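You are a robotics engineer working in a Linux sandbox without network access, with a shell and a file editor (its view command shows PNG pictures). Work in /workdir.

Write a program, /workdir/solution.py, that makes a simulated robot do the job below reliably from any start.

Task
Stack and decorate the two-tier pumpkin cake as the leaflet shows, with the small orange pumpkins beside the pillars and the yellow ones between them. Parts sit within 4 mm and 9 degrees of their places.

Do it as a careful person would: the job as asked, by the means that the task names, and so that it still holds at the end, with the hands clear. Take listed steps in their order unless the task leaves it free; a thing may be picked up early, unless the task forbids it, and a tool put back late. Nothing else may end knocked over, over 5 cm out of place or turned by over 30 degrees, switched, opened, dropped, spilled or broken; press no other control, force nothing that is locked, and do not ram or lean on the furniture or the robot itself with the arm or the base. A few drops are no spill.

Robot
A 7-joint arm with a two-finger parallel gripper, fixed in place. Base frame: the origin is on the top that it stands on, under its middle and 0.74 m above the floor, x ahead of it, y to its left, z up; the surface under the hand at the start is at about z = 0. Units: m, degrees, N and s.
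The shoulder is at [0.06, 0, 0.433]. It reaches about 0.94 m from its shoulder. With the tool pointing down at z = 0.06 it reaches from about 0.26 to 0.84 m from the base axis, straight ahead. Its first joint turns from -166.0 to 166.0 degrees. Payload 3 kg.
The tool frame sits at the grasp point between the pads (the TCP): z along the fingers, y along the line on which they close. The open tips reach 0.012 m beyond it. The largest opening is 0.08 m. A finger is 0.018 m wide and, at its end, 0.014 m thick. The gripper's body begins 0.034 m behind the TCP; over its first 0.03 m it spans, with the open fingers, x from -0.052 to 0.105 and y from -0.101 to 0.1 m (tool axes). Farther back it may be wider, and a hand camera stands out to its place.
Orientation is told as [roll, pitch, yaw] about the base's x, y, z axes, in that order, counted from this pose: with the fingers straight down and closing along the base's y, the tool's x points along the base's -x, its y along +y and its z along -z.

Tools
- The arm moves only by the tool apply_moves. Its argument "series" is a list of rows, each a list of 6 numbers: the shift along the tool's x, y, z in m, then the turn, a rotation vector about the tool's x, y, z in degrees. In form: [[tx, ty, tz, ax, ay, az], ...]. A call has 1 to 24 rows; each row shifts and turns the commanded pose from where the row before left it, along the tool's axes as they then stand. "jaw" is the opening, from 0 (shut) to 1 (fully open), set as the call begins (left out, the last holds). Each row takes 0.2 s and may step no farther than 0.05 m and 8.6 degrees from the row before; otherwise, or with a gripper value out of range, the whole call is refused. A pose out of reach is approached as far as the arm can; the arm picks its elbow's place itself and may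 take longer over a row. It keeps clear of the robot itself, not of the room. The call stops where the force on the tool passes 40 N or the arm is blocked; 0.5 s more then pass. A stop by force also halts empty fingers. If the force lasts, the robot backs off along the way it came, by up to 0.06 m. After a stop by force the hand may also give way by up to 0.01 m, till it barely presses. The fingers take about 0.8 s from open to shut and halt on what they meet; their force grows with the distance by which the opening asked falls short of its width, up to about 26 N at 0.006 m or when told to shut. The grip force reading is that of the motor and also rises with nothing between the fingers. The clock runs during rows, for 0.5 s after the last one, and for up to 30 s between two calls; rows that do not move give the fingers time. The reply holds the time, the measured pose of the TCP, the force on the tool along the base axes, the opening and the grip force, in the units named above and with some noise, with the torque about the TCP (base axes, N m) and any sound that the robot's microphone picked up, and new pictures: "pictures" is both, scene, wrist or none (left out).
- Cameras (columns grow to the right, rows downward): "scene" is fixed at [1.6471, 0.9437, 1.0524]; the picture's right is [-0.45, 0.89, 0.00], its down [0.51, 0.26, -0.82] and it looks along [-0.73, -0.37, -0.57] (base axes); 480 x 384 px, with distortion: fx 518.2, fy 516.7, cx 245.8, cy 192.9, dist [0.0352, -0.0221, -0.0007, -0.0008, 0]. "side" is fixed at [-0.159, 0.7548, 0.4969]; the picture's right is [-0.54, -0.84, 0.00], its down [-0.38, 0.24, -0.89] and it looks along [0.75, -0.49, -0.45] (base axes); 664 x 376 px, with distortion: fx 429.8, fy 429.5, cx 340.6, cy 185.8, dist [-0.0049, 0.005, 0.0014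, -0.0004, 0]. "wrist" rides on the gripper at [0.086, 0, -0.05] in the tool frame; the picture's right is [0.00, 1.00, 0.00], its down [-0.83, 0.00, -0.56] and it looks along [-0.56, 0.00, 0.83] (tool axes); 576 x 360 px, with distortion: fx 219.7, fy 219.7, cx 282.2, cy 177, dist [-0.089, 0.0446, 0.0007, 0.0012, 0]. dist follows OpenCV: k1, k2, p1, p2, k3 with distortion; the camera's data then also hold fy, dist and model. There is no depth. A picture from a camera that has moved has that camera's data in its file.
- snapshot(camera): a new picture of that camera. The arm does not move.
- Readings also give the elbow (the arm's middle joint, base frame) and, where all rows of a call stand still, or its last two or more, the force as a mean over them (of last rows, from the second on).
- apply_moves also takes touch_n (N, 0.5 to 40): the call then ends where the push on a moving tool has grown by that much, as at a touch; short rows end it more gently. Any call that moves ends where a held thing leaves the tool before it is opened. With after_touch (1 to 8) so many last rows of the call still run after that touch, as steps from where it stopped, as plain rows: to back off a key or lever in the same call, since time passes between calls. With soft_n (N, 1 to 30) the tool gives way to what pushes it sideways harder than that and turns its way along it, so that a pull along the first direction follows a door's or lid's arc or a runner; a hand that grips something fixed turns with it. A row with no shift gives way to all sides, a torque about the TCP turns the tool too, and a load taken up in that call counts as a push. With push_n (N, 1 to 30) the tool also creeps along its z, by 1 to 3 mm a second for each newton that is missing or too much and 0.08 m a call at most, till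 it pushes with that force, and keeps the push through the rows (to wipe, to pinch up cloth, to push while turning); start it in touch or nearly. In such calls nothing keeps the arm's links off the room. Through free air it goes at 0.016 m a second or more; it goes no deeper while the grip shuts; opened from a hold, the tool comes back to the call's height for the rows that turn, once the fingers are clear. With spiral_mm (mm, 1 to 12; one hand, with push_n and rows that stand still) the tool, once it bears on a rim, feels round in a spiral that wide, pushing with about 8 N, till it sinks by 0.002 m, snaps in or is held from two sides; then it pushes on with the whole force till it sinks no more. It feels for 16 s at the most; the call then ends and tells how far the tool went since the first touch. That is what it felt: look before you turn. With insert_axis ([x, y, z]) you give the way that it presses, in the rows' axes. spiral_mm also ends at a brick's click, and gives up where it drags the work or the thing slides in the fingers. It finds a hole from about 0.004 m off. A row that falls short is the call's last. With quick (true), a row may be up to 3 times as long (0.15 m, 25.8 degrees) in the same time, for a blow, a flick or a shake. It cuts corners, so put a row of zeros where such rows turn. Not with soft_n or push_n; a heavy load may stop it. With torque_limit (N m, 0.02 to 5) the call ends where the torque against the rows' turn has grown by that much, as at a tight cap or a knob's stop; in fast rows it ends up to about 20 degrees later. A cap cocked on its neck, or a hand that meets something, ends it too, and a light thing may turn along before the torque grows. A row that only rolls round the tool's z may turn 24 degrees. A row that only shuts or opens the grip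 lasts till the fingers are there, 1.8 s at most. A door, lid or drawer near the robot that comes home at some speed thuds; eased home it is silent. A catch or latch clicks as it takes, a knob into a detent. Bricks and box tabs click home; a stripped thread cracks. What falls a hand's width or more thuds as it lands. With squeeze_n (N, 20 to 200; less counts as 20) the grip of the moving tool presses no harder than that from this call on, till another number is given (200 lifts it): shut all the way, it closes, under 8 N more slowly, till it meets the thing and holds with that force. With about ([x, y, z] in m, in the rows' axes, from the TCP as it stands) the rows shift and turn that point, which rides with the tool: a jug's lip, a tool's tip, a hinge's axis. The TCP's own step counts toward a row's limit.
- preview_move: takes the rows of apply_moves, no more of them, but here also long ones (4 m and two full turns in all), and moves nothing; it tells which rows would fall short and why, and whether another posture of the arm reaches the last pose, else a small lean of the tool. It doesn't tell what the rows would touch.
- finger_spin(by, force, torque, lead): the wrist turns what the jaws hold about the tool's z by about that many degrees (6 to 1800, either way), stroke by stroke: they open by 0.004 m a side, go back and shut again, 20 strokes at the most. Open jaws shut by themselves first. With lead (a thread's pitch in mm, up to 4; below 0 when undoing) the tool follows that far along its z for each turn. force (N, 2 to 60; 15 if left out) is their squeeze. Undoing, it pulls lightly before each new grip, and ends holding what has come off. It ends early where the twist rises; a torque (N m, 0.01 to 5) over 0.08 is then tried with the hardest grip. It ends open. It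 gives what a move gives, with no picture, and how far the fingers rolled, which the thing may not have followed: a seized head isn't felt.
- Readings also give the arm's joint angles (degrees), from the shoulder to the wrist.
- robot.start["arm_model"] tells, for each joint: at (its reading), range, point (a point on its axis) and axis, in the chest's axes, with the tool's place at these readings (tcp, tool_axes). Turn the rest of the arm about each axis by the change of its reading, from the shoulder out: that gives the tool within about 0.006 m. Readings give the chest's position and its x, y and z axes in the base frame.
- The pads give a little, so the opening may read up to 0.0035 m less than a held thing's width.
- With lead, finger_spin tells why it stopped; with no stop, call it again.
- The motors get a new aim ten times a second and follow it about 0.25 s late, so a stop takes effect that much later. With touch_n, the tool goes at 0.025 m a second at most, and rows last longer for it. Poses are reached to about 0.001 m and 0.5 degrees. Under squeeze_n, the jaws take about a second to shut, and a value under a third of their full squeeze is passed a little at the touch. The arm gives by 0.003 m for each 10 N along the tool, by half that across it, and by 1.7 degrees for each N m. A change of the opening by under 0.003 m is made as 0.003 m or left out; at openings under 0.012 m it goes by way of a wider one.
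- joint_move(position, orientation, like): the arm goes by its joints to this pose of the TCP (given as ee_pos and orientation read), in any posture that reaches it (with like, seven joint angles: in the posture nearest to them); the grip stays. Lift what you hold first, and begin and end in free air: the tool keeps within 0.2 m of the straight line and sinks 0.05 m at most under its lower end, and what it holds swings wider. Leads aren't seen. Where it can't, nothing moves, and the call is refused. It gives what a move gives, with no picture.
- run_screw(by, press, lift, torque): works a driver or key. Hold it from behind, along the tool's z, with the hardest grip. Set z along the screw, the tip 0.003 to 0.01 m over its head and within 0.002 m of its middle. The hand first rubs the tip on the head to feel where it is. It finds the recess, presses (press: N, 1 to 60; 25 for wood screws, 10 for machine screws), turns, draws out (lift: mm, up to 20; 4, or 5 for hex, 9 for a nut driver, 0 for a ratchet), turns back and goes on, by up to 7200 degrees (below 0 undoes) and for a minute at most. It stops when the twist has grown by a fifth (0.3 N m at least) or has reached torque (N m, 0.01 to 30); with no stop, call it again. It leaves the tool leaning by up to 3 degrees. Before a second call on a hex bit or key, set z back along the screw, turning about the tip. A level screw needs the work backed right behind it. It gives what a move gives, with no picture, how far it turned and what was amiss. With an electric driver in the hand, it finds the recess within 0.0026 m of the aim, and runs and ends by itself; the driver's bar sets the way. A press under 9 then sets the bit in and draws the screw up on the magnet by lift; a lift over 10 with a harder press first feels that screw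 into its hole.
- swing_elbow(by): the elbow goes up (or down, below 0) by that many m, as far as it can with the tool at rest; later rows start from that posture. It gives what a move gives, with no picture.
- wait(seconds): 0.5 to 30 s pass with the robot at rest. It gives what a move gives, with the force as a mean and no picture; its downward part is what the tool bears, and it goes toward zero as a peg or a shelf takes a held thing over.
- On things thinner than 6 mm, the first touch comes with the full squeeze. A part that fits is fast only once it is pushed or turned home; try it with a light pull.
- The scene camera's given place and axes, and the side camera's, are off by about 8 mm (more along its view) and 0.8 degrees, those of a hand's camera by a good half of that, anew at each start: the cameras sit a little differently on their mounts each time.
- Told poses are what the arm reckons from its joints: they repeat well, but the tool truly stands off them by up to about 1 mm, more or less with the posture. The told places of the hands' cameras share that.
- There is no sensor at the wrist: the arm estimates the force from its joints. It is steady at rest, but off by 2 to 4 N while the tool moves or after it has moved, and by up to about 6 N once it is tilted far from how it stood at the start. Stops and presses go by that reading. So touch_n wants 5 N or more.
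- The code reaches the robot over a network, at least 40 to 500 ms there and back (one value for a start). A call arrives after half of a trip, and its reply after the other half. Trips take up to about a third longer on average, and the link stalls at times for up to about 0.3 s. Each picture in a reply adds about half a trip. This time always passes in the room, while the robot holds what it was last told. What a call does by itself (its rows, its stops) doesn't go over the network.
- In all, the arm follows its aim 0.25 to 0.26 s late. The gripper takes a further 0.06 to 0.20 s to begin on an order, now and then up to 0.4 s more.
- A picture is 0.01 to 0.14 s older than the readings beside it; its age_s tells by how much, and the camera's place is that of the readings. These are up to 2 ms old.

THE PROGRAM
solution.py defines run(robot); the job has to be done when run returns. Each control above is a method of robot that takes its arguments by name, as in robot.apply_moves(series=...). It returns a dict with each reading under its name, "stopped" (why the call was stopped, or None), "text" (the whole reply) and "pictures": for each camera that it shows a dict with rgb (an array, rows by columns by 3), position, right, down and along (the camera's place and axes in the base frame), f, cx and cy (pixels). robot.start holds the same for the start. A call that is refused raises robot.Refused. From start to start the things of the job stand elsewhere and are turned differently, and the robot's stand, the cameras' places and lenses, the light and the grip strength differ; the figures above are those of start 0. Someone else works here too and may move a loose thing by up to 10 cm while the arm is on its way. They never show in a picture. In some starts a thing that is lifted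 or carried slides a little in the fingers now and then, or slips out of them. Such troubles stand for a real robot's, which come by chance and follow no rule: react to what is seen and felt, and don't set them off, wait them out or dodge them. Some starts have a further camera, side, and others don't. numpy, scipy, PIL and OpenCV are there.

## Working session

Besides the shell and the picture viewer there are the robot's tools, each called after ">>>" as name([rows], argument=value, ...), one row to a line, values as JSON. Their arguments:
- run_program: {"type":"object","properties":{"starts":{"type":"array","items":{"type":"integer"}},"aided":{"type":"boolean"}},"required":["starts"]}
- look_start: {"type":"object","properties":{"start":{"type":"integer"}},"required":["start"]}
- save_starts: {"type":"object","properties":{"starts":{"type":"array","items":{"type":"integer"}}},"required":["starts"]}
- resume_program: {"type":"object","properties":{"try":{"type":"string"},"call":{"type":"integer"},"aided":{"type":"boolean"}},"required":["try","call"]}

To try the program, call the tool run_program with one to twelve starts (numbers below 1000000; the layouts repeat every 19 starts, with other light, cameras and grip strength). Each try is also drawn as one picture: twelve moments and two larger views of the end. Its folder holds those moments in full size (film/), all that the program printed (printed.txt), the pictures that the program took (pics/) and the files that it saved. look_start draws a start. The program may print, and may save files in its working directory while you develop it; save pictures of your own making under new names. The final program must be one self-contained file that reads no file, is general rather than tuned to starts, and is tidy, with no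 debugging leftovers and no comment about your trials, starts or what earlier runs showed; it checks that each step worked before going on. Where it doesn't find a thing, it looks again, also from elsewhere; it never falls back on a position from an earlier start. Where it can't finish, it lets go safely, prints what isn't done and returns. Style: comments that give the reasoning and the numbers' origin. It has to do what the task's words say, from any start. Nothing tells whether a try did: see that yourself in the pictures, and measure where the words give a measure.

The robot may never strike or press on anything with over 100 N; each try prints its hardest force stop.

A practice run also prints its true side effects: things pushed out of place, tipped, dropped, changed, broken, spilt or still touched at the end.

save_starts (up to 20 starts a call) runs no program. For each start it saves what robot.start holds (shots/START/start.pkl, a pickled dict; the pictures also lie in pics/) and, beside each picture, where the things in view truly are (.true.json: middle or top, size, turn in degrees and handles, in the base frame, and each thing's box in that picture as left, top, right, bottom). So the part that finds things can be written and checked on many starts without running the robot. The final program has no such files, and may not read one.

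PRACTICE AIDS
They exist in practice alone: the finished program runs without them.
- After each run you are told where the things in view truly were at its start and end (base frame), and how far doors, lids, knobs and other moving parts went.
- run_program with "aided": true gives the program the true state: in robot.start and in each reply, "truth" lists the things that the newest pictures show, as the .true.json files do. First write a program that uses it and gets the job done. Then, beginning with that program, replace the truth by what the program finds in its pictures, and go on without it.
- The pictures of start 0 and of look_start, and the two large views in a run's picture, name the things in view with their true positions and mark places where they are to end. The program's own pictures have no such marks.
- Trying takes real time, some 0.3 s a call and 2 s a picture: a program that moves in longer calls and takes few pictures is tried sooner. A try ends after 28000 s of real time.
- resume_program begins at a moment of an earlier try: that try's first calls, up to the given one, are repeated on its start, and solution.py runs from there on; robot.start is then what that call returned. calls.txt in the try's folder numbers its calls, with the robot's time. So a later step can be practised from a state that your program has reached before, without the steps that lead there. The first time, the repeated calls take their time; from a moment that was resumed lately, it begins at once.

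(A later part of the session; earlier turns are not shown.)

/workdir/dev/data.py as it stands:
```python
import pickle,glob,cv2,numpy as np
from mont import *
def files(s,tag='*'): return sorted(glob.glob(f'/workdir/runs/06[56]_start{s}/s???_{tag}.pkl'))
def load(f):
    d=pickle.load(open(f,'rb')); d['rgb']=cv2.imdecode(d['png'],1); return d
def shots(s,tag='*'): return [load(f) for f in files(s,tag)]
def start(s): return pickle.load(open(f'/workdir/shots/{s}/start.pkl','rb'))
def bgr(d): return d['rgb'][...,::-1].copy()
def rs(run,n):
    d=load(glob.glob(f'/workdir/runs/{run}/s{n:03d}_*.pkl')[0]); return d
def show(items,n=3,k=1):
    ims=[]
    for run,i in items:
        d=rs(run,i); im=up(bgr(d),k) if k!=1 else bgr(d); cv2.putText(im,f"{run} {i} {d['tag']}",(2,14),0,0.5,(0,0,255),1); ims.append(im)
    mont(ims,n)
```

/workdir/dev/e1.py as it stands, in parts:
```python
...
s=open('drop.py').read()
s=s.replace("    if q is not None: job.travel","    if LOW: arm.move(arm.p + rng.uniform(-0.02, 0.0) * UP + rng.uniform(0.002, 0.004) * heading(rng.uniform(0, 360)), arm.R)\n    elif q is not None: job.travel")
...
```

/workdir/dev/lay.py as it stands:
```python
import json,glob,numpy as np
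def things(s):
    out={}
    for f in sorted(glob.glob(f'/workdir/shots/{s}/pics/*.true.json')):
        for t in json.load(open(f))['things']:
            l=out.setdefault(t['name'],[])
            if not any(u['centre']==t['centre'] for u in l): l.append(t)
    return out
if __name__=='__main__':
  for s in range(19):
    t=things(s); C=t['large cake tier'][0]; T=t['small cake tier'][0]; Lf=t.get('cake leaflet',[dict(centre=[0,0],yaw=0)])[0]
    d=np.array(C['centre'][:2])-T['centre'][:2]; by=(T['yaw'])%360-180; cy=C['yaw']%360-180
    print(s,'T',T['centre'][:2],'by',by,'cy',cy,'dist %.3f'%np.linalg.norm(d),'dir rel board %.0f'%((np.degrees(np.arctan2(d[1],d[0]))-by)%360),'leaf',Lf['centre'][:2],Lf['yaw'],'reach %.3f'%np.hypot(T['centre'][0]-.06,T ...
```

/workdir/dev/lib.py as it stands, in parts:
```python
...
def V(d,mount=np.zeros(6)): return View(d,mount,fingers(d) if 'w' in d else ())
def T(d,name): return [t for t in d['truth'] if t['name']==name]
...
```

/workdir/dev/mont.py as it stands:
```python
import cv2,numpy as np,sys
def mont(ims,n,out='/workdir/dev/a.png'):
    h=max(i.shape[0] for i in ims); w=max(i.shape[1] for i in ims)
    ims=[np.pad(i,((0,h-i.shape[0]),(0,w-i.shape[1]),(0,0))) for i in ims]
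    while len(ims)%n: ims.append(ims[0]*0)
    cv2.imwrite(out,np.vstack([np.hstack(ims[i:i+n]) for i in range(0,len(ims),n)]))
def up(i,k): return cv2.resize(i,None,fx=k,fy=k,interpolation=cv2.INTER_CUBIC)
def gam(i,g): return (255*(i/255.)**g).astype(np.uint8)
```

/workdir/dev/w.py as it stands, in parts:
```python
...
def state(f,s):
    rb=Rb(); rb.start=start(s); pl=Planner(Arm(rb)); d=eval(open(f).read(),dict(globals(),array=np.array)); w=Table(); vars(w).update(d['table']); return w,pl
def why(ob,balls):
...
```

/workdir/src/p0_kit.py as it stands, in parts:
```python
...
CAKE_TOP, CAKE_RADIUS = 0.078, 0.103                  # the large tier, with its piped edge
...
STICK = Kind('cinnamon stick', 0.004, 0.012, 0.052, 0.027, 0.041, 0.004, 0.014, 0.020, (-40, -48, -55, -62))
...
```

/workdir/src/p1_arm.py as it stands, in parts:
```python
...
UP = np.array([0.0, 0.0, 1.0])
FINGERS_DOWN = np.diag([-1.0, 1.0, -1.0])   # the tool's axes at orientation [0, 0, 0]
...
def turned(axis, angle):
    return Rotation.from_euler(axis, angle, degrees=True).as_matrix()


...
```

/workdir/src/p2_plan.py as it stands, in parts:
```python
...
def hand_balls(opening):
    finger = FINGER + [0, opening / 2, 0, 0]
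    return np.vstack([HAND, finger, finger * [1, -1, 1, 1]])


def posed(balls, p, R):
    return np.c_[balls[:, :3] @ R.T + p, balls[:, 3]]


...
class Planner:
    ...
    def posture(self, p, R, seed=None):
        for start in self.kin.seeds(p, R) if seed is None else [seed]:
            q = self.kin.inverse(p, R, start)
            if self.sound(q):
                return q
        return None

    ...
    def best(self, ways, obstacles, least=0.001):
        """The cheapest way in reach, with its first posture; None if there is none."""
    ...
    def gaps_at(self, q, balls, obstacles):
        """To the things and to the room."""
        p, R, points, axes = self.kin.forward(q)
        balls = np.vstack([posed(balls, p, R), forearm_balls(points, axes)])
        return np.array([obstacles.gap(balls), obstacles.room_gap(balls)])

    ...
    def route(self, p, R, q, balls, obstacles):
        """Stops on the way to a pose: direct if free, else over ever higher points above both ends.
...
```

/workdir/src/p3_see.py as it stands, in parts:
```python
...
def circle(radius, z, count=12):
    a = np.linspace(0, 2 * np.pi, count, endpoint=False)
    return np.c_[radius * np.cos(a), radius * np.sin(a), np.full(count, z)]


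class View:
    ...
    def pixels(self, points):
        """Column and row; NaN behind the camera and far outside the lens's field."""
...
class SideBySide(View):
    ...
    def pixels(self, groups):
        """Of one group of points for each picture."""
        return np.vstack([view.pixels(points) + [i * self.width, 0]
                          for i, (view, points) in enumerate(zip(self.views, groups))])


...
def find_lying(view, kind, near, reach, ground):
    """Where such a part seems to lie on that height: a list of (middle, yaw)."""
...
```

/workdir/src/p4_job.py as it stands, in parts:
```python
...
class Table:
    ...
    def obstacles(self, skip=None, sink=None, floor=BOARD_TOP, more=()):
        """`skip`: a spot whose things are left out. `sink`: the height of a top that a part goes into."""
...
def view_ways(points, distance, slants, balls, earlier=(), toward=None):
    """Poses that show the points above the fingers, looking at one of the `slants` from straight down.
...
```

```bash
cd /workdir; cat src/p3_see.py | sed -n 1,330p
```

```text
# ------------------------------------------------------------------------------------ seeing

def ramp(x, low, high):
    return np.clip((x - low) / (high - low), 0, 1)


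def circle(radius, z, count=12):
    a = np.linspace(0, 2 * np.pi, count, endpoint=False)
    return np.c_[radius * np.cos(a), radius * np.sin(a), np.full(count, z)]


class View:
    """A picture as maps of colour and shade, blank where `hidden` (groups of balls) is in the way.

    Colours are judged by warmth, (R - B) / (R + B), which doesn't change with the light's
    strength: blue boards -0.3, white 0.05, icing 0.15, wood 0.3, sponge 0.5, sugar pumpkins 0.65.
    """

    def __init__(self, picture, mount=np.zeros(6), hidden=()):
        self.told = np.array(picture['position']), np.array([picture[k] for k in ('right', 'down', 'along')]).T
        self.focal, self.centre = np.array([picture['f'], picture['fy']]), np.array([picture['cx'], picture['cy']])
        self.distortion = np.array(picture['dist'], float)
        self.remount(mount)
        rgb = cv2.GaussianBlur(picture['rgb'].astype(np.float32), (0, 0), 0.6) + 2
        for balls in hidden:
            corners = (balls[:, None, :3] + balls[:, None, 3:] * np.vstack([self.axes.T, -self.axes.T])).reshape(-1, 3)
            outline = self.pixels(corners)
            outline = outline[np.isfinite(outline[:, 0])].astype(np.int32)
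            if len(outline):
                cv2.fillConvexPoly(rgb, cv2.convexHull(outline), (np.nan,) * 3)
        red, green, blue = np.moveaxis(rgb, 2, 0)
        grey, warmth = rgb.mean(axis=2), (red - blue) / (red + blue)
        neutral = ramp(warmth, -0.12, -0.04) * ramp(warmth, 0.28, 0.21)
        self.maps = {
            'blue': ramp(warmth, -0.05, -0.15), 'warm': ramp(warmth, 0.02, 0.14),
            'vivid': ramp(warmth, 0.40, 0.50), 'neutral': neutral,
            'pale': neutral * ramp(grey / np.nanpercentile(grey, 85), 0.5, 0.7),
            'red': ramp(green / red, 0.72, 0.60),               # orange 0.5, sponge 0.55, yellow 0.8
            'shade': -np.log(grey) / 0.5,                       # a hole is at least 0.5 darker in the log
            # Linear in the picture's values, so that a blurred edge stays in its place.
            'gloom': -grey, 'sugar': 0.6 * red - blue * 1.4, 'cinnamon': red - blue, 'bluish': blue - red,
            'sponge': red * 0.7 - green, 'R': red, 'G': green, 'B': blue}

    def remount(self, mount):
        """`mount`: how far the camera sits off its told place and axes (rad), in its own axes."""
        origin, axes = self.told
        self.origin, self.axes = origin + axes @ mount[:3], axes @ Rotation.from_rotvec(mount[3:]).as_matrix()

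    def pixels(self, points):
        """Column and row; NaN behind the camera and far outside the lens's field."""
        local = (np.asarray(points) - self.origin) @ self.axes
        depth = np.where(local[..., 2] > 0.4 * np.linalg.norm(local, axis=-1), local[..., 2], np.nan)
        x, y = local[..., 0] / depth, local[..., 1] / depth
        k1, k2, p1, p2, k3 = self.distortion
        rr = x * x + y * y
        k = 1 + rr * (k1 + rr * (k2 + rr * k3))
        return np.stack([x * k + 2 * p1 * x * y + p2 * (rr + 2 * x * x),
                         y * k + p1 * (rr + 2 * y * y) + 2 * p2 * x * y], axis=-1) * self.focal + self.centre

    def read(self, name, pixels):
        pixels = np.nan_to_num(pixels, nan=-9.0)
        return map_coordinates(self.maps[name], [pixels[..., 1], pixels[..., 0]], order=1, cval=np.nan)


class SideBySide(View):
    """Pictures laid next to each other, so that one model is fitted to them all."""

    def __init__(self, views):
        self.views, self.width = views, views[0].maps['R'].shape[1]
        self.maps = {name: np.hstack([view.maps[name] for view in views]) for name in 'RGB'}

    def pixels(self, groups):
        """Of one group of points for each picture."""
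        return np.vstack([view.pixels(points) + [i * self.width, 0]
                          for i, (view, points) in enumerate(zip(self.views, groups))])


# A pattern is a list of terms: the map is to be higher by `enough` on the inner points than on the
# outer ones. A point is (x, y, z) from the thing's foot, and then, for the outlines of round things,
# an offset (level, upward) across the line of sight.
Term = namedtuple('Term', 'map inner outer enough', defaults=(None, 1.0))


def across(z, radius, count=10):
    """Points on a circle that faces the camera."""
    return np.c_[np.zeros((count, 2)), np.full(count, z), circle(radius, 0, count)[:, :2]]


def along(heights, offsets=(0.0,)):
    """Points on an upright line, or to both sides of it."""
    return np.array([[0, 0, z, s, 0] for z in heights for s in offsets])


def match(view, pattern, poses):
    """How well the pattern fits at each pose (x, y, yaw), from 0 to 1: the product of its terms."""
    scores = np.ones(len(poses))

    def mean(name, points, poses):
        c, s = np.cos(np.radians(poses[:, 2:])), np.sin(np.radians(poses[:, 2:]))
        x, y, z = points[:, :3].T
        world = np.stack([poses[:, :1] + c * x - s * y, poses[:, 1:2] + s * x + c * y, z + 0 * c], axis=-1)
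        if points.shape[1] == 5:
            sight = unit(world - view.origin)
            level = unit(np.cross(sight, UP) + 1e-9)
            world = world + points[:, 3:4] * level + points[:, 4:5] * np.cross(level, sight)
        values = view.read(name, view.pixels(world))
        seen = np.isfinite(values).sum(axis=1)
        return np.where(seen >= 0.3 * len(points), np.nansum(values, axis=1) / seen.clip(1), np.nan)

    for name, inner, outer, enough in pattern:
        alive = np.flatnonzero(scores > 0.05)
        for some in np.array_split(alive, len(alive) // 4000 + 1):
            contrast = mean(name, inner, poses[some]) - (0 if outer is None else mean(name, outer, poses[some]))
            scores[some] *= np.tanh(1.5 * np.nan_to_num(contrast).clip(0) / enough) / np.tanh(1.5)
    return scores


def grid(middle, reach, step, yaws=(0.0,)):
    ticks = np.arange(-round(reach / step), round(reach / step) + 1) * step
    return np.stack(np.meshgrid(middle[0] + ticks, middle[1] + ticks, yaws), axis=-1).reshape(-1, 3)


def search(view, pattern, poses, step, turn=0.0, least=0.25, spacing=0.03, count=1):
    """The best poses that lie `spacing` apart, each refined; a list of (place, yaw, score)."""
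    scores, found = match(view, pattern, poses), []
    while len(found) < count and len(scores) and scores.max() > 0.6 * least:
        pose = poses[scores.argmax()]
        scores[np.hypot(*(poses[:, :2] - pose[:2]).T) < spacing] = 0
        for fraction in (0.5, 0.25):
            near = grid(pose, 2 * fraction * step, fraction * step, pose[2] + np.unique(turn * fraction * np.arange(-2, 3)))
            fits = match(view, pattern, near)
            pose = near[fits > 0.98 * fits.max() - 1e-9].mean(axis=0)
        if fits.max() > least:
            found.append((at_height(pose, 0), pose[2], fits.max()))
    return sorted(found, key=lambda f: -f[2])


def steepness(view, name, pixels, normals, span):
    """Quarter-pixel steps across each edge, and how steeply the map falls there.

    With no map named, any change of colour counts.
    """
    steps = np.arange(-span - 1.5, span + 1.6, 0.25)
    falls = [-gaussian_filter1d(view.read(name, pixels[:, None] + steps[:, None] * normals[:, None]), 2, order=1)
             for name in ([name] if name else 'RGB')]
    return steps[6:-6], (falls[0] if name else np.linalg.norm(falls, axis=0) / 3 ** 0.5)[:, 6:-6]


def fit_edges(view, name, outline, spreads, span):
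    """Moves a model till its edges lie where the map falls most steeply outward.

    outline(x) gives pixels and outward normals for the offsets x, whose likely sizes are `spreads`.
    Returns x and the share of the edge points that found their edge, or (None, 0).
    """
    spreads = np.array(spreads)
    x = np.zeros(len(spreads))
    for span in (span, min(span, 3.0), 2.0):
        pixels, normals = outline(x)
        steps, falls = steepness(view, name, pixels, normals, span)
        seen = np.isfinite(falls).all(axis=1)
        if seen.sum() < 0.4 * len(seen):
            return None, 0.0
        falls = falls[seen]
        peaks = falls.max(axis=1)
        top = (falls - 0.7 * peaks[:, None]).clip(0) * (np.abs(steps - steps[falls.argmax(axis=1), None]) < 2)
        offsets = top @ steps / (top.sum(axis=1) + 1e-9)
        clear = peaks > max(0.6, 0.2 * np.median(peaks))        # 0.6 a quarter pixel is twice the grain
        slopes = np.stack([((outline(x + 0.1 * s)[0] - pixels) * normals).sum(axis=1)[seen] / 0.1
                           for s in np.diag(spreads)], axis=1)
        change, tolerance = np.zeros(len(x)), span
        for _ in range(8):
            weights = clear / (1 + ((offsets - slopes @ change) / tolerance) ** 2) ** 2 / 0.5 ** 2
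            change = np.linalg.solve(slopes.T * weights @ slopes + np.eye(len(x)),
                                     slopes.T * weights @ offsets - x / spreads)
            tolerance = max(1.0, 0.7 * tolerance)
        x = x + change * spreads
    return x, np.mean(clear & (np.abs(offsets - slopes @ change) < 1.2))


def edge_normals(pixels, beside, beyond):
    """Outward normals, given a second pixel on each edge and one outside it."""
    normals = unit((beside - pixels) @ [[0, 1], [-1, 0]])
    return normals * np.sign((normals * (beyond - pixels)).sum(axis=1, keepdims=True))


COMPASS = circle(1, 0, 28)[:, :2]


def fit_body(view, name, cloud, moves, spread):
    """The outline of a convex body, which may be off by `spread` along each of the vectors `moves`.

    Returns the shift, or None if the picture doesn't show that outline there in about its size.
    """
    pixels = view.pixels(cloud)
    if not np.isfinite(pixels).all():
        return None
    extremes = cloud[(pixels @ COMPASS.T).argmax(axis=0)]
    size = np.ptp(pixels, axis=0).min() / 2
    scale = view.focal[0] / np.linalg.norm(cloud.mean(axis=0) - view.origin)
    x, share = fit_edges(view, name, lambda x: (view.pixels(extremes + x[1:] @ moves) + x[0] * COMPASS, COMPASS),
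                         [1.0] + [spread] * len(moves), np.clip(spread * scale, 2.0, max(2.5, size)))
    return x[1:] @ moves if share > 0.65 and abs(x[0]) < 0.8 + 0.15 * size else None


LEVEL = np.eye(3)[:2]


def fit_hole(view, middle, radius, spread=0.002):
    """A dark round hole near `middle`, at that height."""
    shift = fit_body(view, 'gloom', middle + circle(radius, 0, 72), LEVEL, spread)
    return None if shift is None else middle + shift


def find_hole(view, middle, radius, reach):
    pattern = [Term('shade', circle(0.4 * radius, middle[2], 5), circle(radius + 0.0018, middle[2]))]
    for place, _, _ in search(view, pattern, grid(middle, reach, radius / 2), radius / 2, least=0.55):
        return fit_hole(view, at_height(place, middle[2]), radius)
    return None


# ------------------------------------------------------------------------- finding the things

def belly(kind):
    """The height of a pumpkin's middle in its holder, and half its height without the stem."""
    top = kind.top - (0.004 if kind is not LARGE else 0.0)
    return (kind.holder + top) / 2, (top - kind.holder) / 2


def part_cloud(kind):
    """What gives a part's outline, as it stands in its holder, and the map that shows it."""
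    if kind is PILLAR:
        return 'gloom', circle(PILLAR_MOUTH, kind.top, 72)
    if kind is STICK:
        return 'cinnamon', np.vstack([circle(kind.radius, z, 48) for z in (kind.holder, kind.top)])
    middle, half = belly(kind)
    return 'sugar', np.vstack([circle(kind.radius * np.cos(a), middle + half * np.sin(a), 48)
                               for a in np.linspace(-1.5, 1.5, 25)])


def part_pattern(kind):
    if kind is PILLAR:
        shaft = np.linspace(0.05, 0.11, 4)
        return [Term('shade', circle(0.002, kind.top, 4), circle(0.0065, kind.top, 8)),
                Term('neutral', along(shaft), along(shaft, (-0.012, 0.012))),
                Term('blue', circle(0.016, kind.holder - 0.008, 8), None, 0.6)]
    if kind is STICK:
        return [Term('warm', along((0.038, 0.044, 0.05), (-0.001, 0.001)), across(0.044, 0.011)),
                Term('blue', along((0.035, 0.045), (-0.008, 0.008)))]
    middle = belly(kind)[0]
    return [Term('vivid', across(middle, 0.65 * kind.radius), across(middle, 1.3 * kind.radius))]


def pumpkin_pattern(kind, z, quarters=1):
    """On any ground; `z` is the height of its middle. Judged by quarters, it must stand out all round."""
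    inner, outer = (np.split(across(z, share * kind.radius, 12), quarters) for share in (0.7, 1.3))
    return [Term('vivid', across(z, 0.65 * kind.radius))] + [Term('sugar', *pair, 40.0) for pair in zip(inner, outer)]


def pumpkin_kind(view, shape, middle):
    """Tells the small ones apart by their colour; other kinds stay as they are."""
    if shape not in (ORANGE, YELLOW):
        return shape
    return ORANGE if np.nanmedian(view.read('red', view.pixels(middle + circle(0.008, 0.005)))) > 0.5 else YELLOW


def find_parts(view, kind, poses, count):
    """Parts of that shape in their holders; a list of (kind, place)."""
    name, cloud = part_cloud(kind)
    found = []
    for place, _, _ in search(view, part_pattern(kind), poses, 0.003, least=0.75, spacing=0.02, count=count + 2):
        shift = fit_body(view, name, cloud + place, LEVEL, 0.003)
        if shift is not None and all(apart(place + shift, other) > 0.015 for _, other in found):
            found.append((pumpkin_kind(view, kind, at_height(place + shift, belly(kind)[0])), place + shift))
    return found[:count]


def part_pieces(kind):
    """The part's convex pieces as (radius, height over its lower end) of circles, measured in pictures.

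    The body comes first, then the mouth, end face, hole or stem, then a pumpkin's pick.
    """
    length = kind.top - kind.foot
    if kind is PILLAR:
        return [[(0.0068, 0.0), (0.0078, 0.003), (0.0078, length)], [(PILLAR_MOUTH, length)]]
    if kind is STICK:
        return [[(0.0032, 0.0), (0.003, length)], [(0.003, length)]]
    middle, half = belly(kind)
    body = [((kind.radius + 0.0003) * (1 - abs(s) ** 2.2) ** (1 / 2.2), middle - kind.foot + half * s)
            for s in np.sin(np.linspace(-1.5, 1.5, 19))]
    crown = [(0.004, length - 0.001)] if kind is LARGE else [(0.002, length - 0.004), (0.0015, length)]
    return [body, crown, [(0.001, 0.0), (0.002, 0.002), (0.002, kind.sunk)]]


def part_edges(view, kind, tip, frame):
    """Points on the visible outlines of the pieces, and their normals in the picture."""
    points, normals, body = [], [], None
    for piece in part_pieces(kind):
        cloud = tip + np.vstack([circle(radius, height, 36) for radius, height in piece]) @ frame
        pixels = view.pixels(cloud).astype(np.float32)
        if not np.isfinite(pixels).all():
            return None
        corners = (pixels @ COMPASS.T).argmax(axis=0)
        edges = list(zip(cloud[corners], COMPASS))
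        for a, b in zip(corners, np.roll(corners, -1)):         # long straight sides, a point in 10 pixels
            side = pixels[b] - pixels[a]
            edges += [(point, unit(side[::-1] * [1, -1]))
                      for point in np.linspace(cloud[a], cloud[b], int(np.hypot(*side) / 10) + 1)[1:-1]]
        in_front = piece[0][1] > kind.sunk and (view.origin - cloud[0]) @ frame[2] > 0
        for point, normal in edges:
            if body is None or in_front or cv2.pointPolygonTest(body, view.pixels(point).tolist(), True) < -1.5:
                points.append(point)
                normals.append(normal)
        body = cv2.convexHull(pixels) if body is None else body
    return np.array(points), np.array(normals)


def part_frame(axis, side):
    across_it = unit(np.cross(side, axis))
    return np.array([across_it, np.cross(axis, across_it), axis])


def clearest(views, kind, guesses, count):
    """Those of the guesses (lower end, axis) whose outlines lie on the most edges."""
    def clarity(view, tip, axis):
        edges = part_edges(view, kind, tip, part_frame(axis, view.axes[:, 0]))
        if not edges:
            return 0.0
        return np.tanh(np.nan_to_num(steepness(view, None, view.pixels(edges[0]), edges[1], 1.0)[1]).max(axis=1) / 2).mean()
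```

```bash
cd /workdir; cat src/p3_see.py | sed -n 331,610p; cat dev/lib.py | head -60; ls runs/190_start208/*.pkl | tail -6
```

```text
    return sorted(guesses, key=lambda guess: -sum(clarity(view, *guess) for view in views))[:count]


PartFit = namedtuple('PartFit', 'tip axis share')


def fit_part(views, kind, guess, side, pivot, spreads):
    """A part in any pose and before any ground, by its outlines; `share` is 0 if they aren't there.

    The guess (lower end, axis) may be off by two pixels, and by `spreads`: across, toward `side`,
    along its axis, and turned (rad) about the first two at `pivot` over its lower end.
    """
    tip, frame = guess[0], part_frame(guess[1], side)
    centre, edges = tip + pivot * frame[2], [part_edges(view, kind, tip, frame) for view in views]
    if not all(edges):
        return PartFit(*guess[:2], 0.0)
    both, normals = SideBySide(views), np.vstack([normals for _, normals in edges])

    def moved(points, x):
        return centre + x[:3] @ frame + Rotation.from_rotvec(x[3:] @ frame[:2]).apply(points - centre)

    x, share = fit_edges(both, None, lambda x: (both.pixels([moved(points, x) for points, _ in edges]), normals),
                         spreads, 3.0)
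    end, ahead = moved(np.array([tip, tip + frame[2]]), np.zeros(5) if x is None else x)
    return PartFit(end, ahead - end, share)


def fit_held(view, kind, p, R, tip, axis):
    """A part in the hand at (p, R), which took it with that tip and axis (tool axes); None if it isn't made out.

    Slid and pitched along the line of sight it looks much the same, so a change has to earn its
    place: by a tenth more of the outline for each 15 mm that the tip would have moved.
    """
    slides = np.arange(-0.002, kind.top - kind.grip + 0.012, 0.001)
    pitches = np.degrees(0.003 / (kind.top - kind.foot)) * np.arange(-4, 5)
    guesses = [(p + R @ turned('y', pitch) @ (tip - slide * axis), R @ turned('y', pitch) @ axis)
               for slide, pitch in itertools.product(slides, pitches)]
    fits = [fit_part([view], kind, guess, R[:, 1], -tip @ axis, [0.001, 0.0007, 0.002, 0.01, 0.04])
            for guess in [(p + R @ tip, R @ axis)] + clearest([view], kind, guesses, 3)]
    best = max(fits, key=lambda fit: fit.share - np.linalg.norm(fit.tip - p - R @ tip) / 0.15)
    return best if best.share > 0.6 else None


def rod_pattern(kind, z):
    """Lying along x. Nothing here is as rich in blue as a pillar, or as poor in it as the stick."""
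    half = (kind.top - kind.foot) / 2
    spine = np.array([[x * (half - 0.005), 0, z] for x in np.linspace(-1, 1, 8)])
    pairs = [(piece, piece + [0, s * (kind.radius + 0.004), 0]) for piece in np.split(spine, 4) for s in (-1, 1)]
    pairs += [(spine[:1], spine[:1] - [0.013, 0, 0]), (spine[-1:], spine[-1:] + [0.013, 0, 0])]
    if kind is PILLAR:
        return [Term('pale', spine)] + [Term('B', on, off, 25.0) for on, off in pairs]
    return [Term('red', spine)] + [Term('B', off, on, 25.0) for on, off in pairs]


def find_lying(view, kind, near, reach, ground):
    """Where such a part seems to lie on that height: a list of (middle, yaw)."""
    z = ground + kind.radius
    if kind in RODS:
        pattern, step, turn = rod_pattern(kind, z), 0.001 + kind.radius / 2, 0.3 / (kind.top - kind.foot) * 2
    else:
        pattern, step, turn = pumpkin_pattern(kind, z, quarters=4), 0.004, 0.0
    poses = grid(near, reach, step, np.arange(0, 180, turn or 180))
    found = search(view, pattern, poses, step, turn, least=0.9, spacing=0.02, count=12)
    return [(at_height(p, z), yaw) for p, yaw, _ in found if pumpkin_kind(view, kind, at_height(p, z)) is kind]


def fit_lying(kind, views, middles, yaws):
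    """The pose of a fallen part from what `find_lying` gave in views from several sides; None if it isn't one."""
    rays = [np.eye(3) - np.outer(*[unit(p - view.origin)] * 2) for view, p in zip(views, middles)]
    middle = np.linalg.solve(sum(rays), sum(ray @ view.origin for ray, view in zip(rays, views)))
    if kind in RODS:
        pivot, tilts = (kind.top - kind.foot) / 2, range(74, 107, 4)
    else:
        pivot, yaws, tilts = belly(kind)[0] - kind.foot, range(0, 360, 10), (20, 45, ON_PICK, ON_FLANK, ON_STEM, 175)
    axes = [turned('yz', [tilt, yaw]) @ UP for tilt in tilts for yaw in yaws]
    best, least = None, 0.6
    for guess in clearest(views, kind, [(middle - pivot * axis, axis) for axis in axes], 5):
        for _ in range(2):      # the outlines of the first fit are nearer to the true ones
            guess = fit_part(views, kind, guess, np.cross(UP, guess[1]), pivot, [0.003] * 3 + [0.15] * 2)
        if guess.share > least:
            best, least = guess, guess.share
    return best


def on_blue(view, poses):
    """The poses that have a blue board around them."""
    return poses[match(view, [Term('blue', circle(0.03, BOARD_TOP, 8))], poses) > 0.3]


CAKE_PATTERN = [Term('pale', np.vstack([circle(r, CAKE_TOP) for r in (0.06, 0.095)]), circle(0.122, CAKE_TOP, 24)),
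                Term('vivid', circle(0.115, 0.004, 24), None, 0.3)]     # the gold board shows on the near side
CAKE_FROM_ABOVE = [Term('pale', inner, outer, 0.6)      # an edge in each quarter, unlike a corner of the leaflet
                   for inner, outer in zip(*(np.split(circle(r, CAKE_TOP, 24), 4) for r in (0.09, 0.122)))]
TIER_PATTERN = [Term('pale', circle(0.03, PEDESTAL_TOP + TIER_HEIGHT, 8)),
                Term('pale', circle(0.061, PEDESTAL_TOP + PLATE_THICKNESS, 16), circle(0.08, PEDESTAL_TOP, 16), 0.7),
                Term('blue', circle(0.09, 0.03, 16), None, 0.6)]


def cake_marks(filled):
    """The dark round marks of the large tier: (place, height, radius) of empty holes and pillar mouths."""
    return [(p, PILLAR_TOP, PILLAR_MOUTH) if p in filled else (p, CAKE_TOP, HOLES[p.kind])
            for p in PLACES if p.kind is PILLAR or p not in filled]


def sight_marks(view, cake, filled, reach=0.004):
    """Where the picture shows those marks: {place: point}."""
    points = {place: find_hole(view, at_height(cake.hole(place), z), radius, reach) for place, z, radius in cake_marks(filled)}
    return {place: point for place, point in points.items() if point is not None}


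def find_cake(view, near, reach, filled):
    """The large tier: roughly by its outline, then by its marks and the pumpkins on it."""
    unturned = Disc(np.zeros(3), 0.0)
    marks = [(at_height(unturned.hole(place), z), radius) for place, z, radius in cake_marks(filled)]
    pattern = [Term('shade', np.vstack([p + circle(0.4 * r, 0, round(r / 0.0015)) for p, r in marks]),
                    np.vstack([p + circle(r + 0.002, 0, round(r / 0.001)) for p, r in marks]))]
    pumpkins = [unturned.hole(place) + 0.01 * UP for place in filled if place.kind is not PILLAR]
    if pumpkins:
        pattern.append(Term('vivid', np.vstack([p + circle(0.006, 0, 4) for p in pumpkins])))
    for rough, _, _ in search(view, CAKE_PATTERN[:1], grid(near, reach, 0.008), 0.008, least=0.5):
        for middle, yaw, _ in search(view, pattern, grid(rough, 0.015, 0.003, np.arange(0, 360, 4)), 0.003, 4):
            seen = sight_marks(view, Disc(middle, yaw), filled, 0.006)
            if len(seen) >= 3:
                fit = least_squares(lambda x: np.ravel([(Disc(at_height(x, 0), x[2]).hole(place) - p)[:2] * 1e3
                                                        for place, p in seen.items()]), [*middle[:2], yaw], loss='soft_l1')
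                return Disc(at_height(fit.x, 0), fit.x[2])
    return None


def find_tier(view, near, reach):
    """The small tier on its pedestal, seen from above: roughly by its plate, then by its hole."""
    for rough, _, _ in search(view, TIER_PATTERN, grid(near, reach, 0.008), 0.008, least=0.7):
        hole = find_hole(view, at_height(rough, PEDESTAL_TOP + TIER_HEIGHT), PICK_HOLE, 0.014)
        return None if hole is None else at_height(hole, 0)
    return None


def calibrate(views, cakes, filled):
    """The camera's mount and the cake's pose that explain the marks in all views, and the misfit.

    `cakes`: the cake as each view shows it. The mount is told to about 5 mm and 0.5 degrees, each
    pose is off by about 0.4 mm on its own, and a mark is found to 0.15 pixels.
    """
    sightings = []
    for view, cake in zip(views, cakes):
        marks = sight_marks(view, cake._replace(yaw=cakes[0].yaw + wrap(cake.yaw - cakes[0].yaw, 120)), filled, 0.007)
        sightings.append((list(marks), [p[2] for p in marks.values()], view.pixels(list(marks.values()))))

    def errors(x):
        disc, parts = Disc(at_height(x[6:8], 0), x[8]), [x[:3] / 0.005, x[3:6] / 0.008, x[9:] / 0.0004]
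        for view, (places, heights, pixels), own in zip(views, sightings, x[9:].reshape(-1, 3)):
            view.remount(x[:6])
            points = np.array([at_height(disc.hole(p), z) for p, z in zip(places, heights)])
            parts.append((view.pixels(points + own) - pixels).ravel() / 0.15)
        return np.concatenate(parts)

    x = np.r_[np.zeros(6), cakes[0].middle[:2], cakes[0].yaw, np.zeros(3 * len(views))]
    fit = least_squares(errors, x, x_scale=np.r_[[0.001] * 8, 0.3, [0.001] * 3 * len(views)], loss='soft_l1', f_scale=2)
    return fit.x[:6], Disc(at_height(fit.x[6:8], 0), fit.x[8]), np.percentile(np.abs(fit.fun), 85)


def fit_tier(view, middle, axis, squashed=0.0):
    """The small tier seen from the side, by its layers, within 5 mm and 6 degrees of the guess.

    Returns the middle of its underside, its axis and the share of its height lost in a grip, or None.
    """
    to_camera = view.origin - middle
    front = unit(to_camera - (to_camera @ axis) * axis)
    frame = np.array([front, np.cross(axis, front), axis])
    tangent = np.arccos(min(1.0, TIER_RADIUS / (to_camera @ front)))
    # (angle from the front, height, 1 or -1 where the edge faces up or down and 0 on the silhouette)
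    edges = np.array([(a, z, s) for z, s in CREAM_EDGES for a in 0.8 * tangent * np.linspace(-1, 1, 7)]
                     + [(s * tangent, z, 0) for z in SPONGE_HEIGHTS for s in (-1, 1)])
    angle, height, upward = edges.T[:, :, None]
    radial = np.c_[np.cos(angle), np.sin(angle), 0 * angle]
    steps = 0, np.where(upward, np.cross(UP, radial), UP), np.where(upward, upward * UP, radial)
    span = max(2.0, 0.004 * view.focal[0] / (np.linalg.norm(to_camera) - TIER_RADIUS / 2))

    def axes(x):
        return Rotation.from_rotvec([x[3], x[4], 0]).as_matrix().T @ frame

    def outline(x):
        points = TIER_RADIUS * radial + (height - (squashed + x[5]) * (height - TIER_HEIGHT / 2)) * UP
        pixels, beside, beyond = (view.pixels(guess + x[:3] + (points + 0.001 * step) @ axes(x)) for step in steps)
        return pixels, edge_normals(pixels, beside, beyond)

    best, least = None, 0.75
    for guess in middle + 0.004 * np.vstack([np.zeros(3), frame[::-1], -frame[::-1]]):
        x, share = fit_edges(view, 'sponge', outline, [0.004] * 3 + [0.08] * 2 + [0.001 + squashed / 4], span)
        if share > least:
            best, least = (guess + x[:3], axes(x)[2], squashed + x[5]), share
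    return best


def sits_on_pillars(view, cake):
    """A peg on a pillar's rim would hold that side 12 mm up, which tilts the tier by 10 degrees."""
    seat = at_height(cake.middle, PILLAR_TOP)
    fit = fit_tier(view, seat, UP)
    return fit is not None and np.linalg.norm(fit[0] - seat) < 0.004 and fit[1][2] > np.cos(np.radians(3))


def board_edges(margin, count):
    """Points `margin` outside the tier board's edges, from its pedestal, and their outward normals."""
    (x0, y0), (x1, y1) = TIER_BOARD
    xs, ys = np.linspace(x0 + 0.02, x1 - 0.02, count), np.linspace(y0 + 0.02, y1 - 0.02, count)
    rows = np.array([(x, y, 0, 0, s, 0) for y, s in ((y0, -1), (y1, 1)) for x in xs]
                    + [(x, y, 0, s, 0, 0) for x, s in ((x0, -1), (x1, 1)) for y in ys])
    return rows[:, :3] + margin * rows[:, 3:] + BOARD_TOP * UP, rows[:, 3:]


def find_board(view, near):
    """The pedestal's place, and the azimuth from there toward the pillars' end of the board."""
    pattern = [Term('blue', board_edges(-0.012, 10)[0], board_edges(0.016, 10)[0])]
    for middle, yaw, _ in search(view, pattern, grid(near, 0.016, 0.008, np.arange(0, 360, 4)), 0.008, 4, least=0.6):
        points, normals = board_edges(0.0, 14)
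        facing = normals @ turned('z', yaw).T @ (view.origin - middle) > (points * normals).sum(axis=1)
        points[facing, 2] = 0.0         # where the board's side shows, the blue ends on the table

        def outline(x):
            pixels, beside, beyond = (view.pixels(middle + at_height(x, 0) + (points + step) @ turned('z', yaw + x[2]).T)
                                      for step in (0, 0.001 * np.cross(normals, UP), 0.001 * normals))
            return pixels, edge_normals(pixels, beside, beyond)

        x, share = fit_edges(view, 'bluish', outline, [0.005, 0.005, 2.0], 6.0)
        if share > 0.6:
            return Pose(middle + at_height(x, 0), yaw + x[2])
    return None


def on_leaflet(across, up):
    """Points on the leaflet's face, from the middle of its lower edge; it leans back along x."""
    return np.array([[s * np.sin(np.radians(LEAFLET_LEAN)), y, s * np.cos(np.radians(LEAFLET_LEAN))]
                     for y in across for s in up])


def find_leaflet(view, middle, near=None, least=0.8):
    """The middle of the leaflet's lower edge and its yaw. It is white on wood and faces the cake."""
    half, heights = LEAFLET_SIZE[0] / 2, np.linspace(0.02, 0.16, 6)
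    row = np.linspace(-half + 0.02, half - 0.02, 16)
    pattern = [Term('neutral', on_leaflet(row, [0.014]), on_leaflet(row, [0]) - [0.014, 0, 0]),
               Term('neutral', on_leaflet([0.014 - half, half - 0.014], heights),
                    on_leaflet([-0.016 - half, half + 0.016], heights))]
    if near:
        poses = grid(near.middle, 0.036, 0.012, near.yaw + np.arange(-8, 9, 4))
    else:
        poses = grid(middle, 0.33, 0.012, np.arange(-32, 33, 4))
        poses[:, 2] += azimuth_of(poses[:, :2].T - middle[:2, None])
    for foot, yaw, _ in search(view, pattern, poses, 0.012, 4, least=least):
        return Pose(foot, yaw)
    return None


def blue_patches(view, middle):
    """The two boards that flank the cake, each as the points of the table that it covers."""
    poses = grid(middle, 0.5, 0.02)
    side = round(len(poses) ** 0.5)
    blue = view.read('blue', view.pixels(poses + BOARD_TOP * UP)).reshape(side, side) > 0.5
    count, labels = cv2.connectedComponents(cv2.dilate(blue.astype(np.uint8), np.ones((2, 2))))
    patches = [poses[((labels == label) & blue).ravel()] for label in range(1, count)]
    patches = [p for p in patches if len(p) > 25 and apart(p.mean(axis=0), middle) < 0.45]
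    return sorted(patches, key=len)[-2:]


def stands_in(view, kind, hole):
    """Whether the picture shows the part where it is when fully sunk into that hole."""
    rise = hole[2] - kind.sunk - kind.foot
    if kind is PILLAR:
        return find_hole(view, at_height(hole, kind.top + rise), PILLAR_MOUTH, 0.003) is not None
    if kind is STICK:
        heights = kind.top + rise - np.array([0.003, 0.008, 0.013])
        pattern = [Term('shade', along(heights, (-0.001, 0.001)), along(heights, (-0.008, 0.008)))]
    else:
        pattern = pumpkin_pattern(kind, belly(kind)[0] + rise)
    return bool(search(view, pattern, grid(hole, 0.002, 0.002), 0.001, least=0.7))
import sys,time,warnings
exec(''.join(open(f'/workdir/src/{n}.py').read() for n in ('p1_arm','p0_kit','p2_plan','p3_see','p4_job')))
from data import *
np.set_printoptions(suppress=True,precision=2,linewidth=200)
def fingers(d):
    f=np.vstack([FINGER,[[x,y,-0.046,0.003] for x in(-0.009,0.009) for y in (0.014,0.03)]])+[0,d['w']/2,0,0.0015]
    return [posed(f*[1,s,1,1],d['ee_pos'],d['R']) for s in (1,-1)]
def V(d,mount=np.zeros(6)): return View(d,mount,fingers(d) if 'w' in d else ())
def T(d,name): return [t for t in d['truth'] if t['name']==name]
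M=pickle.load(open('/workdir/dev/mounts.pkl','rb'))
NM={'pillar':'cake pillar','orange pumpkin':'small sugar pumpkin','yellow pumpkin':'small sugar pumpkin','large pumpkin':'large sugar pumpkin','cinnamon stick':'cinnamon stick'}
KIND={k.name:k for k in (PILLAR,ORANGE,YELLOW,LARGE,STICK)}
def patch(d,v,P,r=30,k=3,text=''):
    u=v.pixels(P); im=up(cv2.getRectSubPix(bgr(d),(2*r,2*r),tuple(map(float,u))),k); cv2.drawMarker(im,(r*k,r*k),(0,255,0),0,8,1)
    cv2.putText(im,text,(2,12),0,0.45,(0,0,255),1); return im
runs/190_start208/s046_setin.pkl
runs/190_start208/s047_pick.pkl
runs/190_start208/s048_fallencandidates.pkl
runs/190_start208/s049_inspect.pkl
runs/190_start208/s050_inspect.pkl
runs/190_start208/s051_inspect.pkl
```

```bash
cd /workdir/dev; cat data.py | head -40; cat > t30.py <<'E'
from lib import *
import glob
def ld(f):
    d=pickle.load(open(f,'rb')); d['rgb']=cv2.imdecode(d['png'],1); return d
d=ld('/workdir/runs/190_start208/s048_fallencandidates.pkl'); v=V(d,d['mount'])
im=up(d['rgb'][...,::-1].copy(),2)
st=T(d,'cinnamon stick'); print(st)
for ground,mid,reach in ((0.006,np.array([0.1675,0.2611,0]),0.22),(CAKE_TOP,np.array([0.465,0.255,0]),CAKE_RADIUS)):
    for p,yaw in find_lying(v,STICK,mid,reach,ground):
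        print(ground,p*1e3,yaw); cv2.circle(im,tuple((v.pixels(p)*2).astype(int)),14,(0,0,255),1)
for t in st: cv2.circle(im,tuple((v.pixels(np.array(t['centre']))*2).astype(int)),24,(0,255,0),1)
cv2.imwrite('/workdir/pics/t30.png',im)
E
python t30.py
```

```text
import pickle,glob,cv2,numpy as np
from mont import *
def files(s,tag='*'): return sorted(glob.glob(f'/workdir/runs/06[56]_start{s}/s???_{tag}.pkl'))
def load(f):
    d=pickle.load(open(f,'rb')); d['rgb']=cv2.imdecode(d['png'],1); return d
def shots(s,tag='*'): return [load(f) for f in files(s,tag)]
def start(s): return pickle.load(open(f'/workdir/shots/{s}/start.pkl','rb'))
def bgr(d): return d['rgb'][...,::-1].copy()
def rs(run,n):
    d=load(glob.glob(f'/workdir/runs/{run}/s{n:03d}_*.pkl')[0]); return d
def show(items,n=3,k=1):
    ims=[]
    for run,i in items:
        d=rs(run,i); im=up(bgr(d),k) if k!=1 else bgr(d); cv2.putText(im,f"{run} {i} {d['tag']}",(2,14),0,0.5,(0,0,255),1); ims.append(im)
    mont(ims,n)
[{'name': 'cinnamon stick', 'centre': [0.184, 0.269, 0.016], 'size': [0.008, 0.008, 0.04], 'yaw': 114.0, 'tilt': 90, 'foot_top_z': [0.011, 0.021]}]
0.006 [372.25 342.85  10.  ] 45.00000000000001
0.006 [353.88 318.48  10.  ] 60.00000000000001
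0.006 [388.  303.1  10. ] 56.25000000000001
0.006 [183.5  266.73  10.  ] 23.750000000000004
0.006 [346.38 301.6   10.  ] 67.50000000000001
0.078 [485.72 217.97  82.  ] 74.53125000000001
0.078 [484.37 190.56  82.  ] 102.81250000000001
0.078 [380.62 331.12  82.  ] 45.00000000000001
0.078 [367.25 313.5   82.  ] 60.00000000000001
0.078 [398.25 344.25  82.  ] 30.000000000000004
```

View /workdir/pics/t30.png

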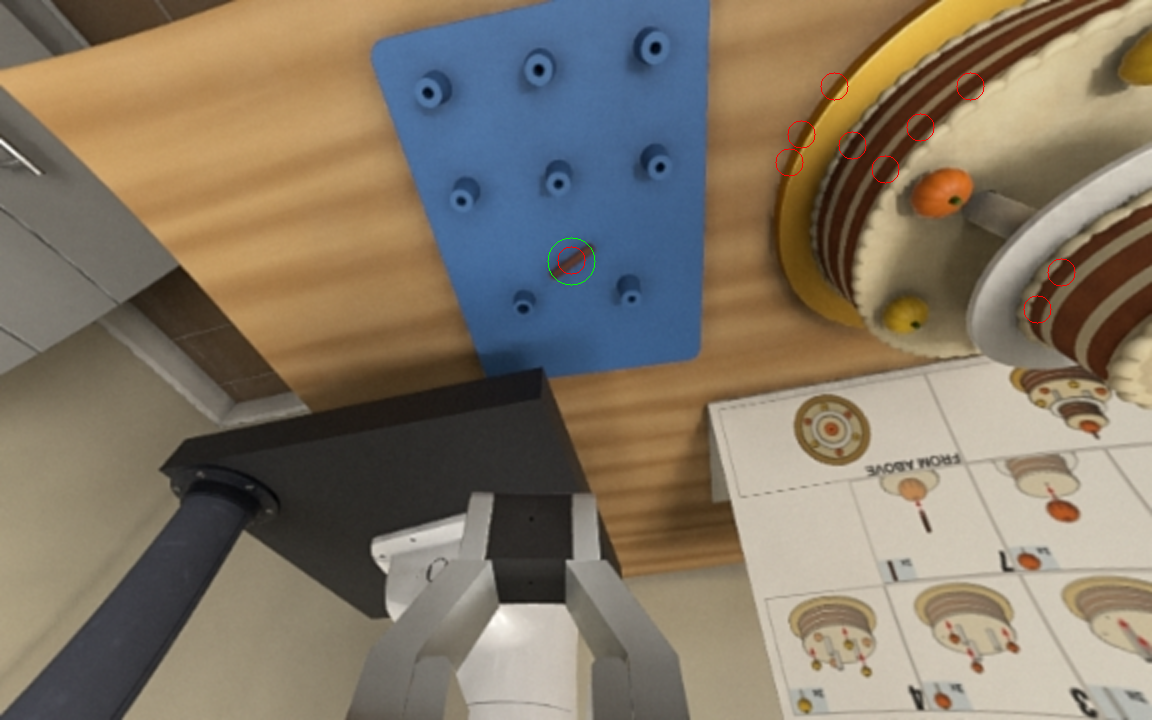

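```bash
cd /workdir/dev; cat w.py | head -40; sed -n 1,25p t7.py; grep -c . ../runs/190_start208/state395_survey.txt; ls ../runs/190_start208 | grep -v "^s0\|^state"; tail -3 ../runs/190_start208/calls.txt | cut -c1-400
```

```text
import sys; sys.path.insert(0,'/workdir/dev')
from lib import *
from lay import things
class Rb: pass
def world(s,done=True):
    t=things(s); rb=Rb(); rb.start=start(s); arm=Arm(rb); pl=Planner(arm); w=Table()
    C=t.get('large cake tier',[dict(centre=[0.474,-0.184,0],yaw=135)])[0]; cy=C['yaw']-180
    w.cake=Disc(at_height(C['centre'],0),wrap(cy+30)); T=t['small cake tier'][0]; w.tier=at_height(T['centre'],0); w.board=Pose(w.tier,wrap(T['yaw']-90))
    for n,k in (('cake pillar',PILLAR),('small sugar pumpkin',ORANGE)): w.holders+=[(k,at_height(u['centre'],0)) for u in t[n]]
    for n,k in (('large sugar pumpkin',LARGE),('cinnamon stick',STICK)): w.waiting+=[(k,at_height(u['centre'],0)) for u in t[n]]
    w.filled=set(PLACES)
    L=t.get('cake leaflet',[dict(centre=w.cake.middle+0.28*heading(cy-90),yaw=cy+180)])[0]; yaw=L['yaw']+90
    w.leaflet=Pose(at_height(L['centre'],0)-0.101*heading(yaw),yaw)
    return w,pl
def state(f,s):
    rb=Rb(); rb.start=start(s); pl=Planner(Arm(rb)); d=eval(open(f).read(),dict(globals(),array=np.array)); w=Table(); vars(w).update(d['table']); return w,pl
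def why(ob,balls):
    best=(9,)
    for i in range(len(ob.drums)):
        o=Obstacles(floor=-9); o.drums=ob.drums[i:i+1]; o.boxes=[]; g=o.gap(balls)
        if g<best[0]: best=(g,'r%.0f'%(ob.drums[i][2]*1e3),o)
    for i in range(len(ob.boxes)):
        o=Obstacles(floor=-9); o.boxes=ob.boxes[i:i+1]; g=o.gap(balls)
        if g<best[0]: best=(g,'box',o)
    g=(balls[:,2]-balls[:,3]).min()-ob.floor
    return '%3.0f%-4s'%(best[0]*1e3,best[1])+'f%3.0f'%(g*1e3)
from w import *
import time
for s in range(19):
    w,pl=world(s); out=[]
    t0=time.time()
    w.filled=set(); w.waiting+=w.holders; w.holders=[]
    for place in PLACES+TOPPINGS:
        kind=ORANGE if place.kind is YELLOW else place.kind
        if place.kind is LARGE: w.tier=None; w.stacked.append((TIER_RADIUS,TIER_TOP))
        opts=[(pl.best(pick_ways(kind,spot),w.obstacles(skip=spot)),spot) for k,spot in w.waiting if k is kind]
        ok=[o for o in opts if o[0]]
        if not ok: out.append('NOPICK'); continue
        way,spot=min(ok,key=lambda o:o[0].cost)
        w.waiting=[e for e in w.waiting if e[1] is not spot]; w.holders.append((kind,spot))
        hole=w.hole(place)
        sw=pl.best(set_ways(way.note,hole,w.top(hole)),w.obstacles(sink=hole[2]))
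        if sw is None: out.append('%d/%d NOSET'%(len(ok),len(opts)))
        else:
            lean=np.degrees(np.arctan2(-way.note.axis[0],-way.note.axis[2]))
            out.append('%d/%d l%.0f d%.0f'%(len(ok),len(opts),lean,1e3*(sw.poses[1][0][2]-0.008-sw.poses[2][0][2])))
        w.filled.add(place)
        if not place.ring: w.stacked.append((kind.radius,seated_top(kind,hole[2])))
    print(s,' | '.join(out),'%.0fs'%(time.time()-t0),flush=True)
219
all.txt
calls.txt
film
film.png
log.txt
pics
printed.txt
solution.py
393 636.2 s joint_move
394 637.4 s joint_move
395 638.2 s apply_moves
```

```bash
cd /workdir/dev; cat > t31.py <<'E'
from w import *
w,pl=state('/workdir/runs/190_start208/state395_survey.txt',208%19)
p=np.array([0.3476,0.3148,0.1355]); R=turned('xyz',[0,-9.2,30])@FINGERS_DOWN
q=pl.posture(p,R); print(q)
pl.arm.reply=dict(pl.arm.reply,ee_pos=p.tolist(),orientation=[0,-9.2,30],**{'joint angles':q.tolist()})
ob=w.obstacles(); balls=hand_balls(0.0)
print(pl.gaps_at(q,balls,ob))
for dz in (0.02,0.04,0.08,0.12,0.2,0.27):
    q2=pl.posture(p+dz*UP,R,q); print(dz,pl.gaps_at(q2,balls,ob),why(ob,posed(balls,p+dz*UP,R)))
points = circle(0.25, 0.03)* [0.8, 1.5, 1] @ turned('z', w.leaflet.yaw).T
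way=pl.best(view_ways(w.cake.middle+points,0.46,(5,15,-10),balls),ob,0.012); print(way.poses[0][0],way.q)
try: print([s[0] for s in pl.route(*way.poses[0],way.q,balls,ob)])
except Trouble as e: print(e)
E
python t31.py
```

```text
[ 56.78  20.58  -9.35 153.77  -7.99  -2.86  26.27]
[0.01 0.15]
0.02 [0.02 0.12]  22r47 f130
0.04 [0.04 0.1 ]  38r47 f150
0.08 [0.06 0.07]  58r22 f190
0.12 [0.09 0.04]  90r22 f230
0.2 [ 0.11 -0.01] 144r22 f310
0.27 [ 0.12 -0.04] 203r22 f380
[0.47 0.28 0.41] [ 39.75  -1.64  -0.   121.7  -14.46  72.22 -44.34]
no free path for the arm
```

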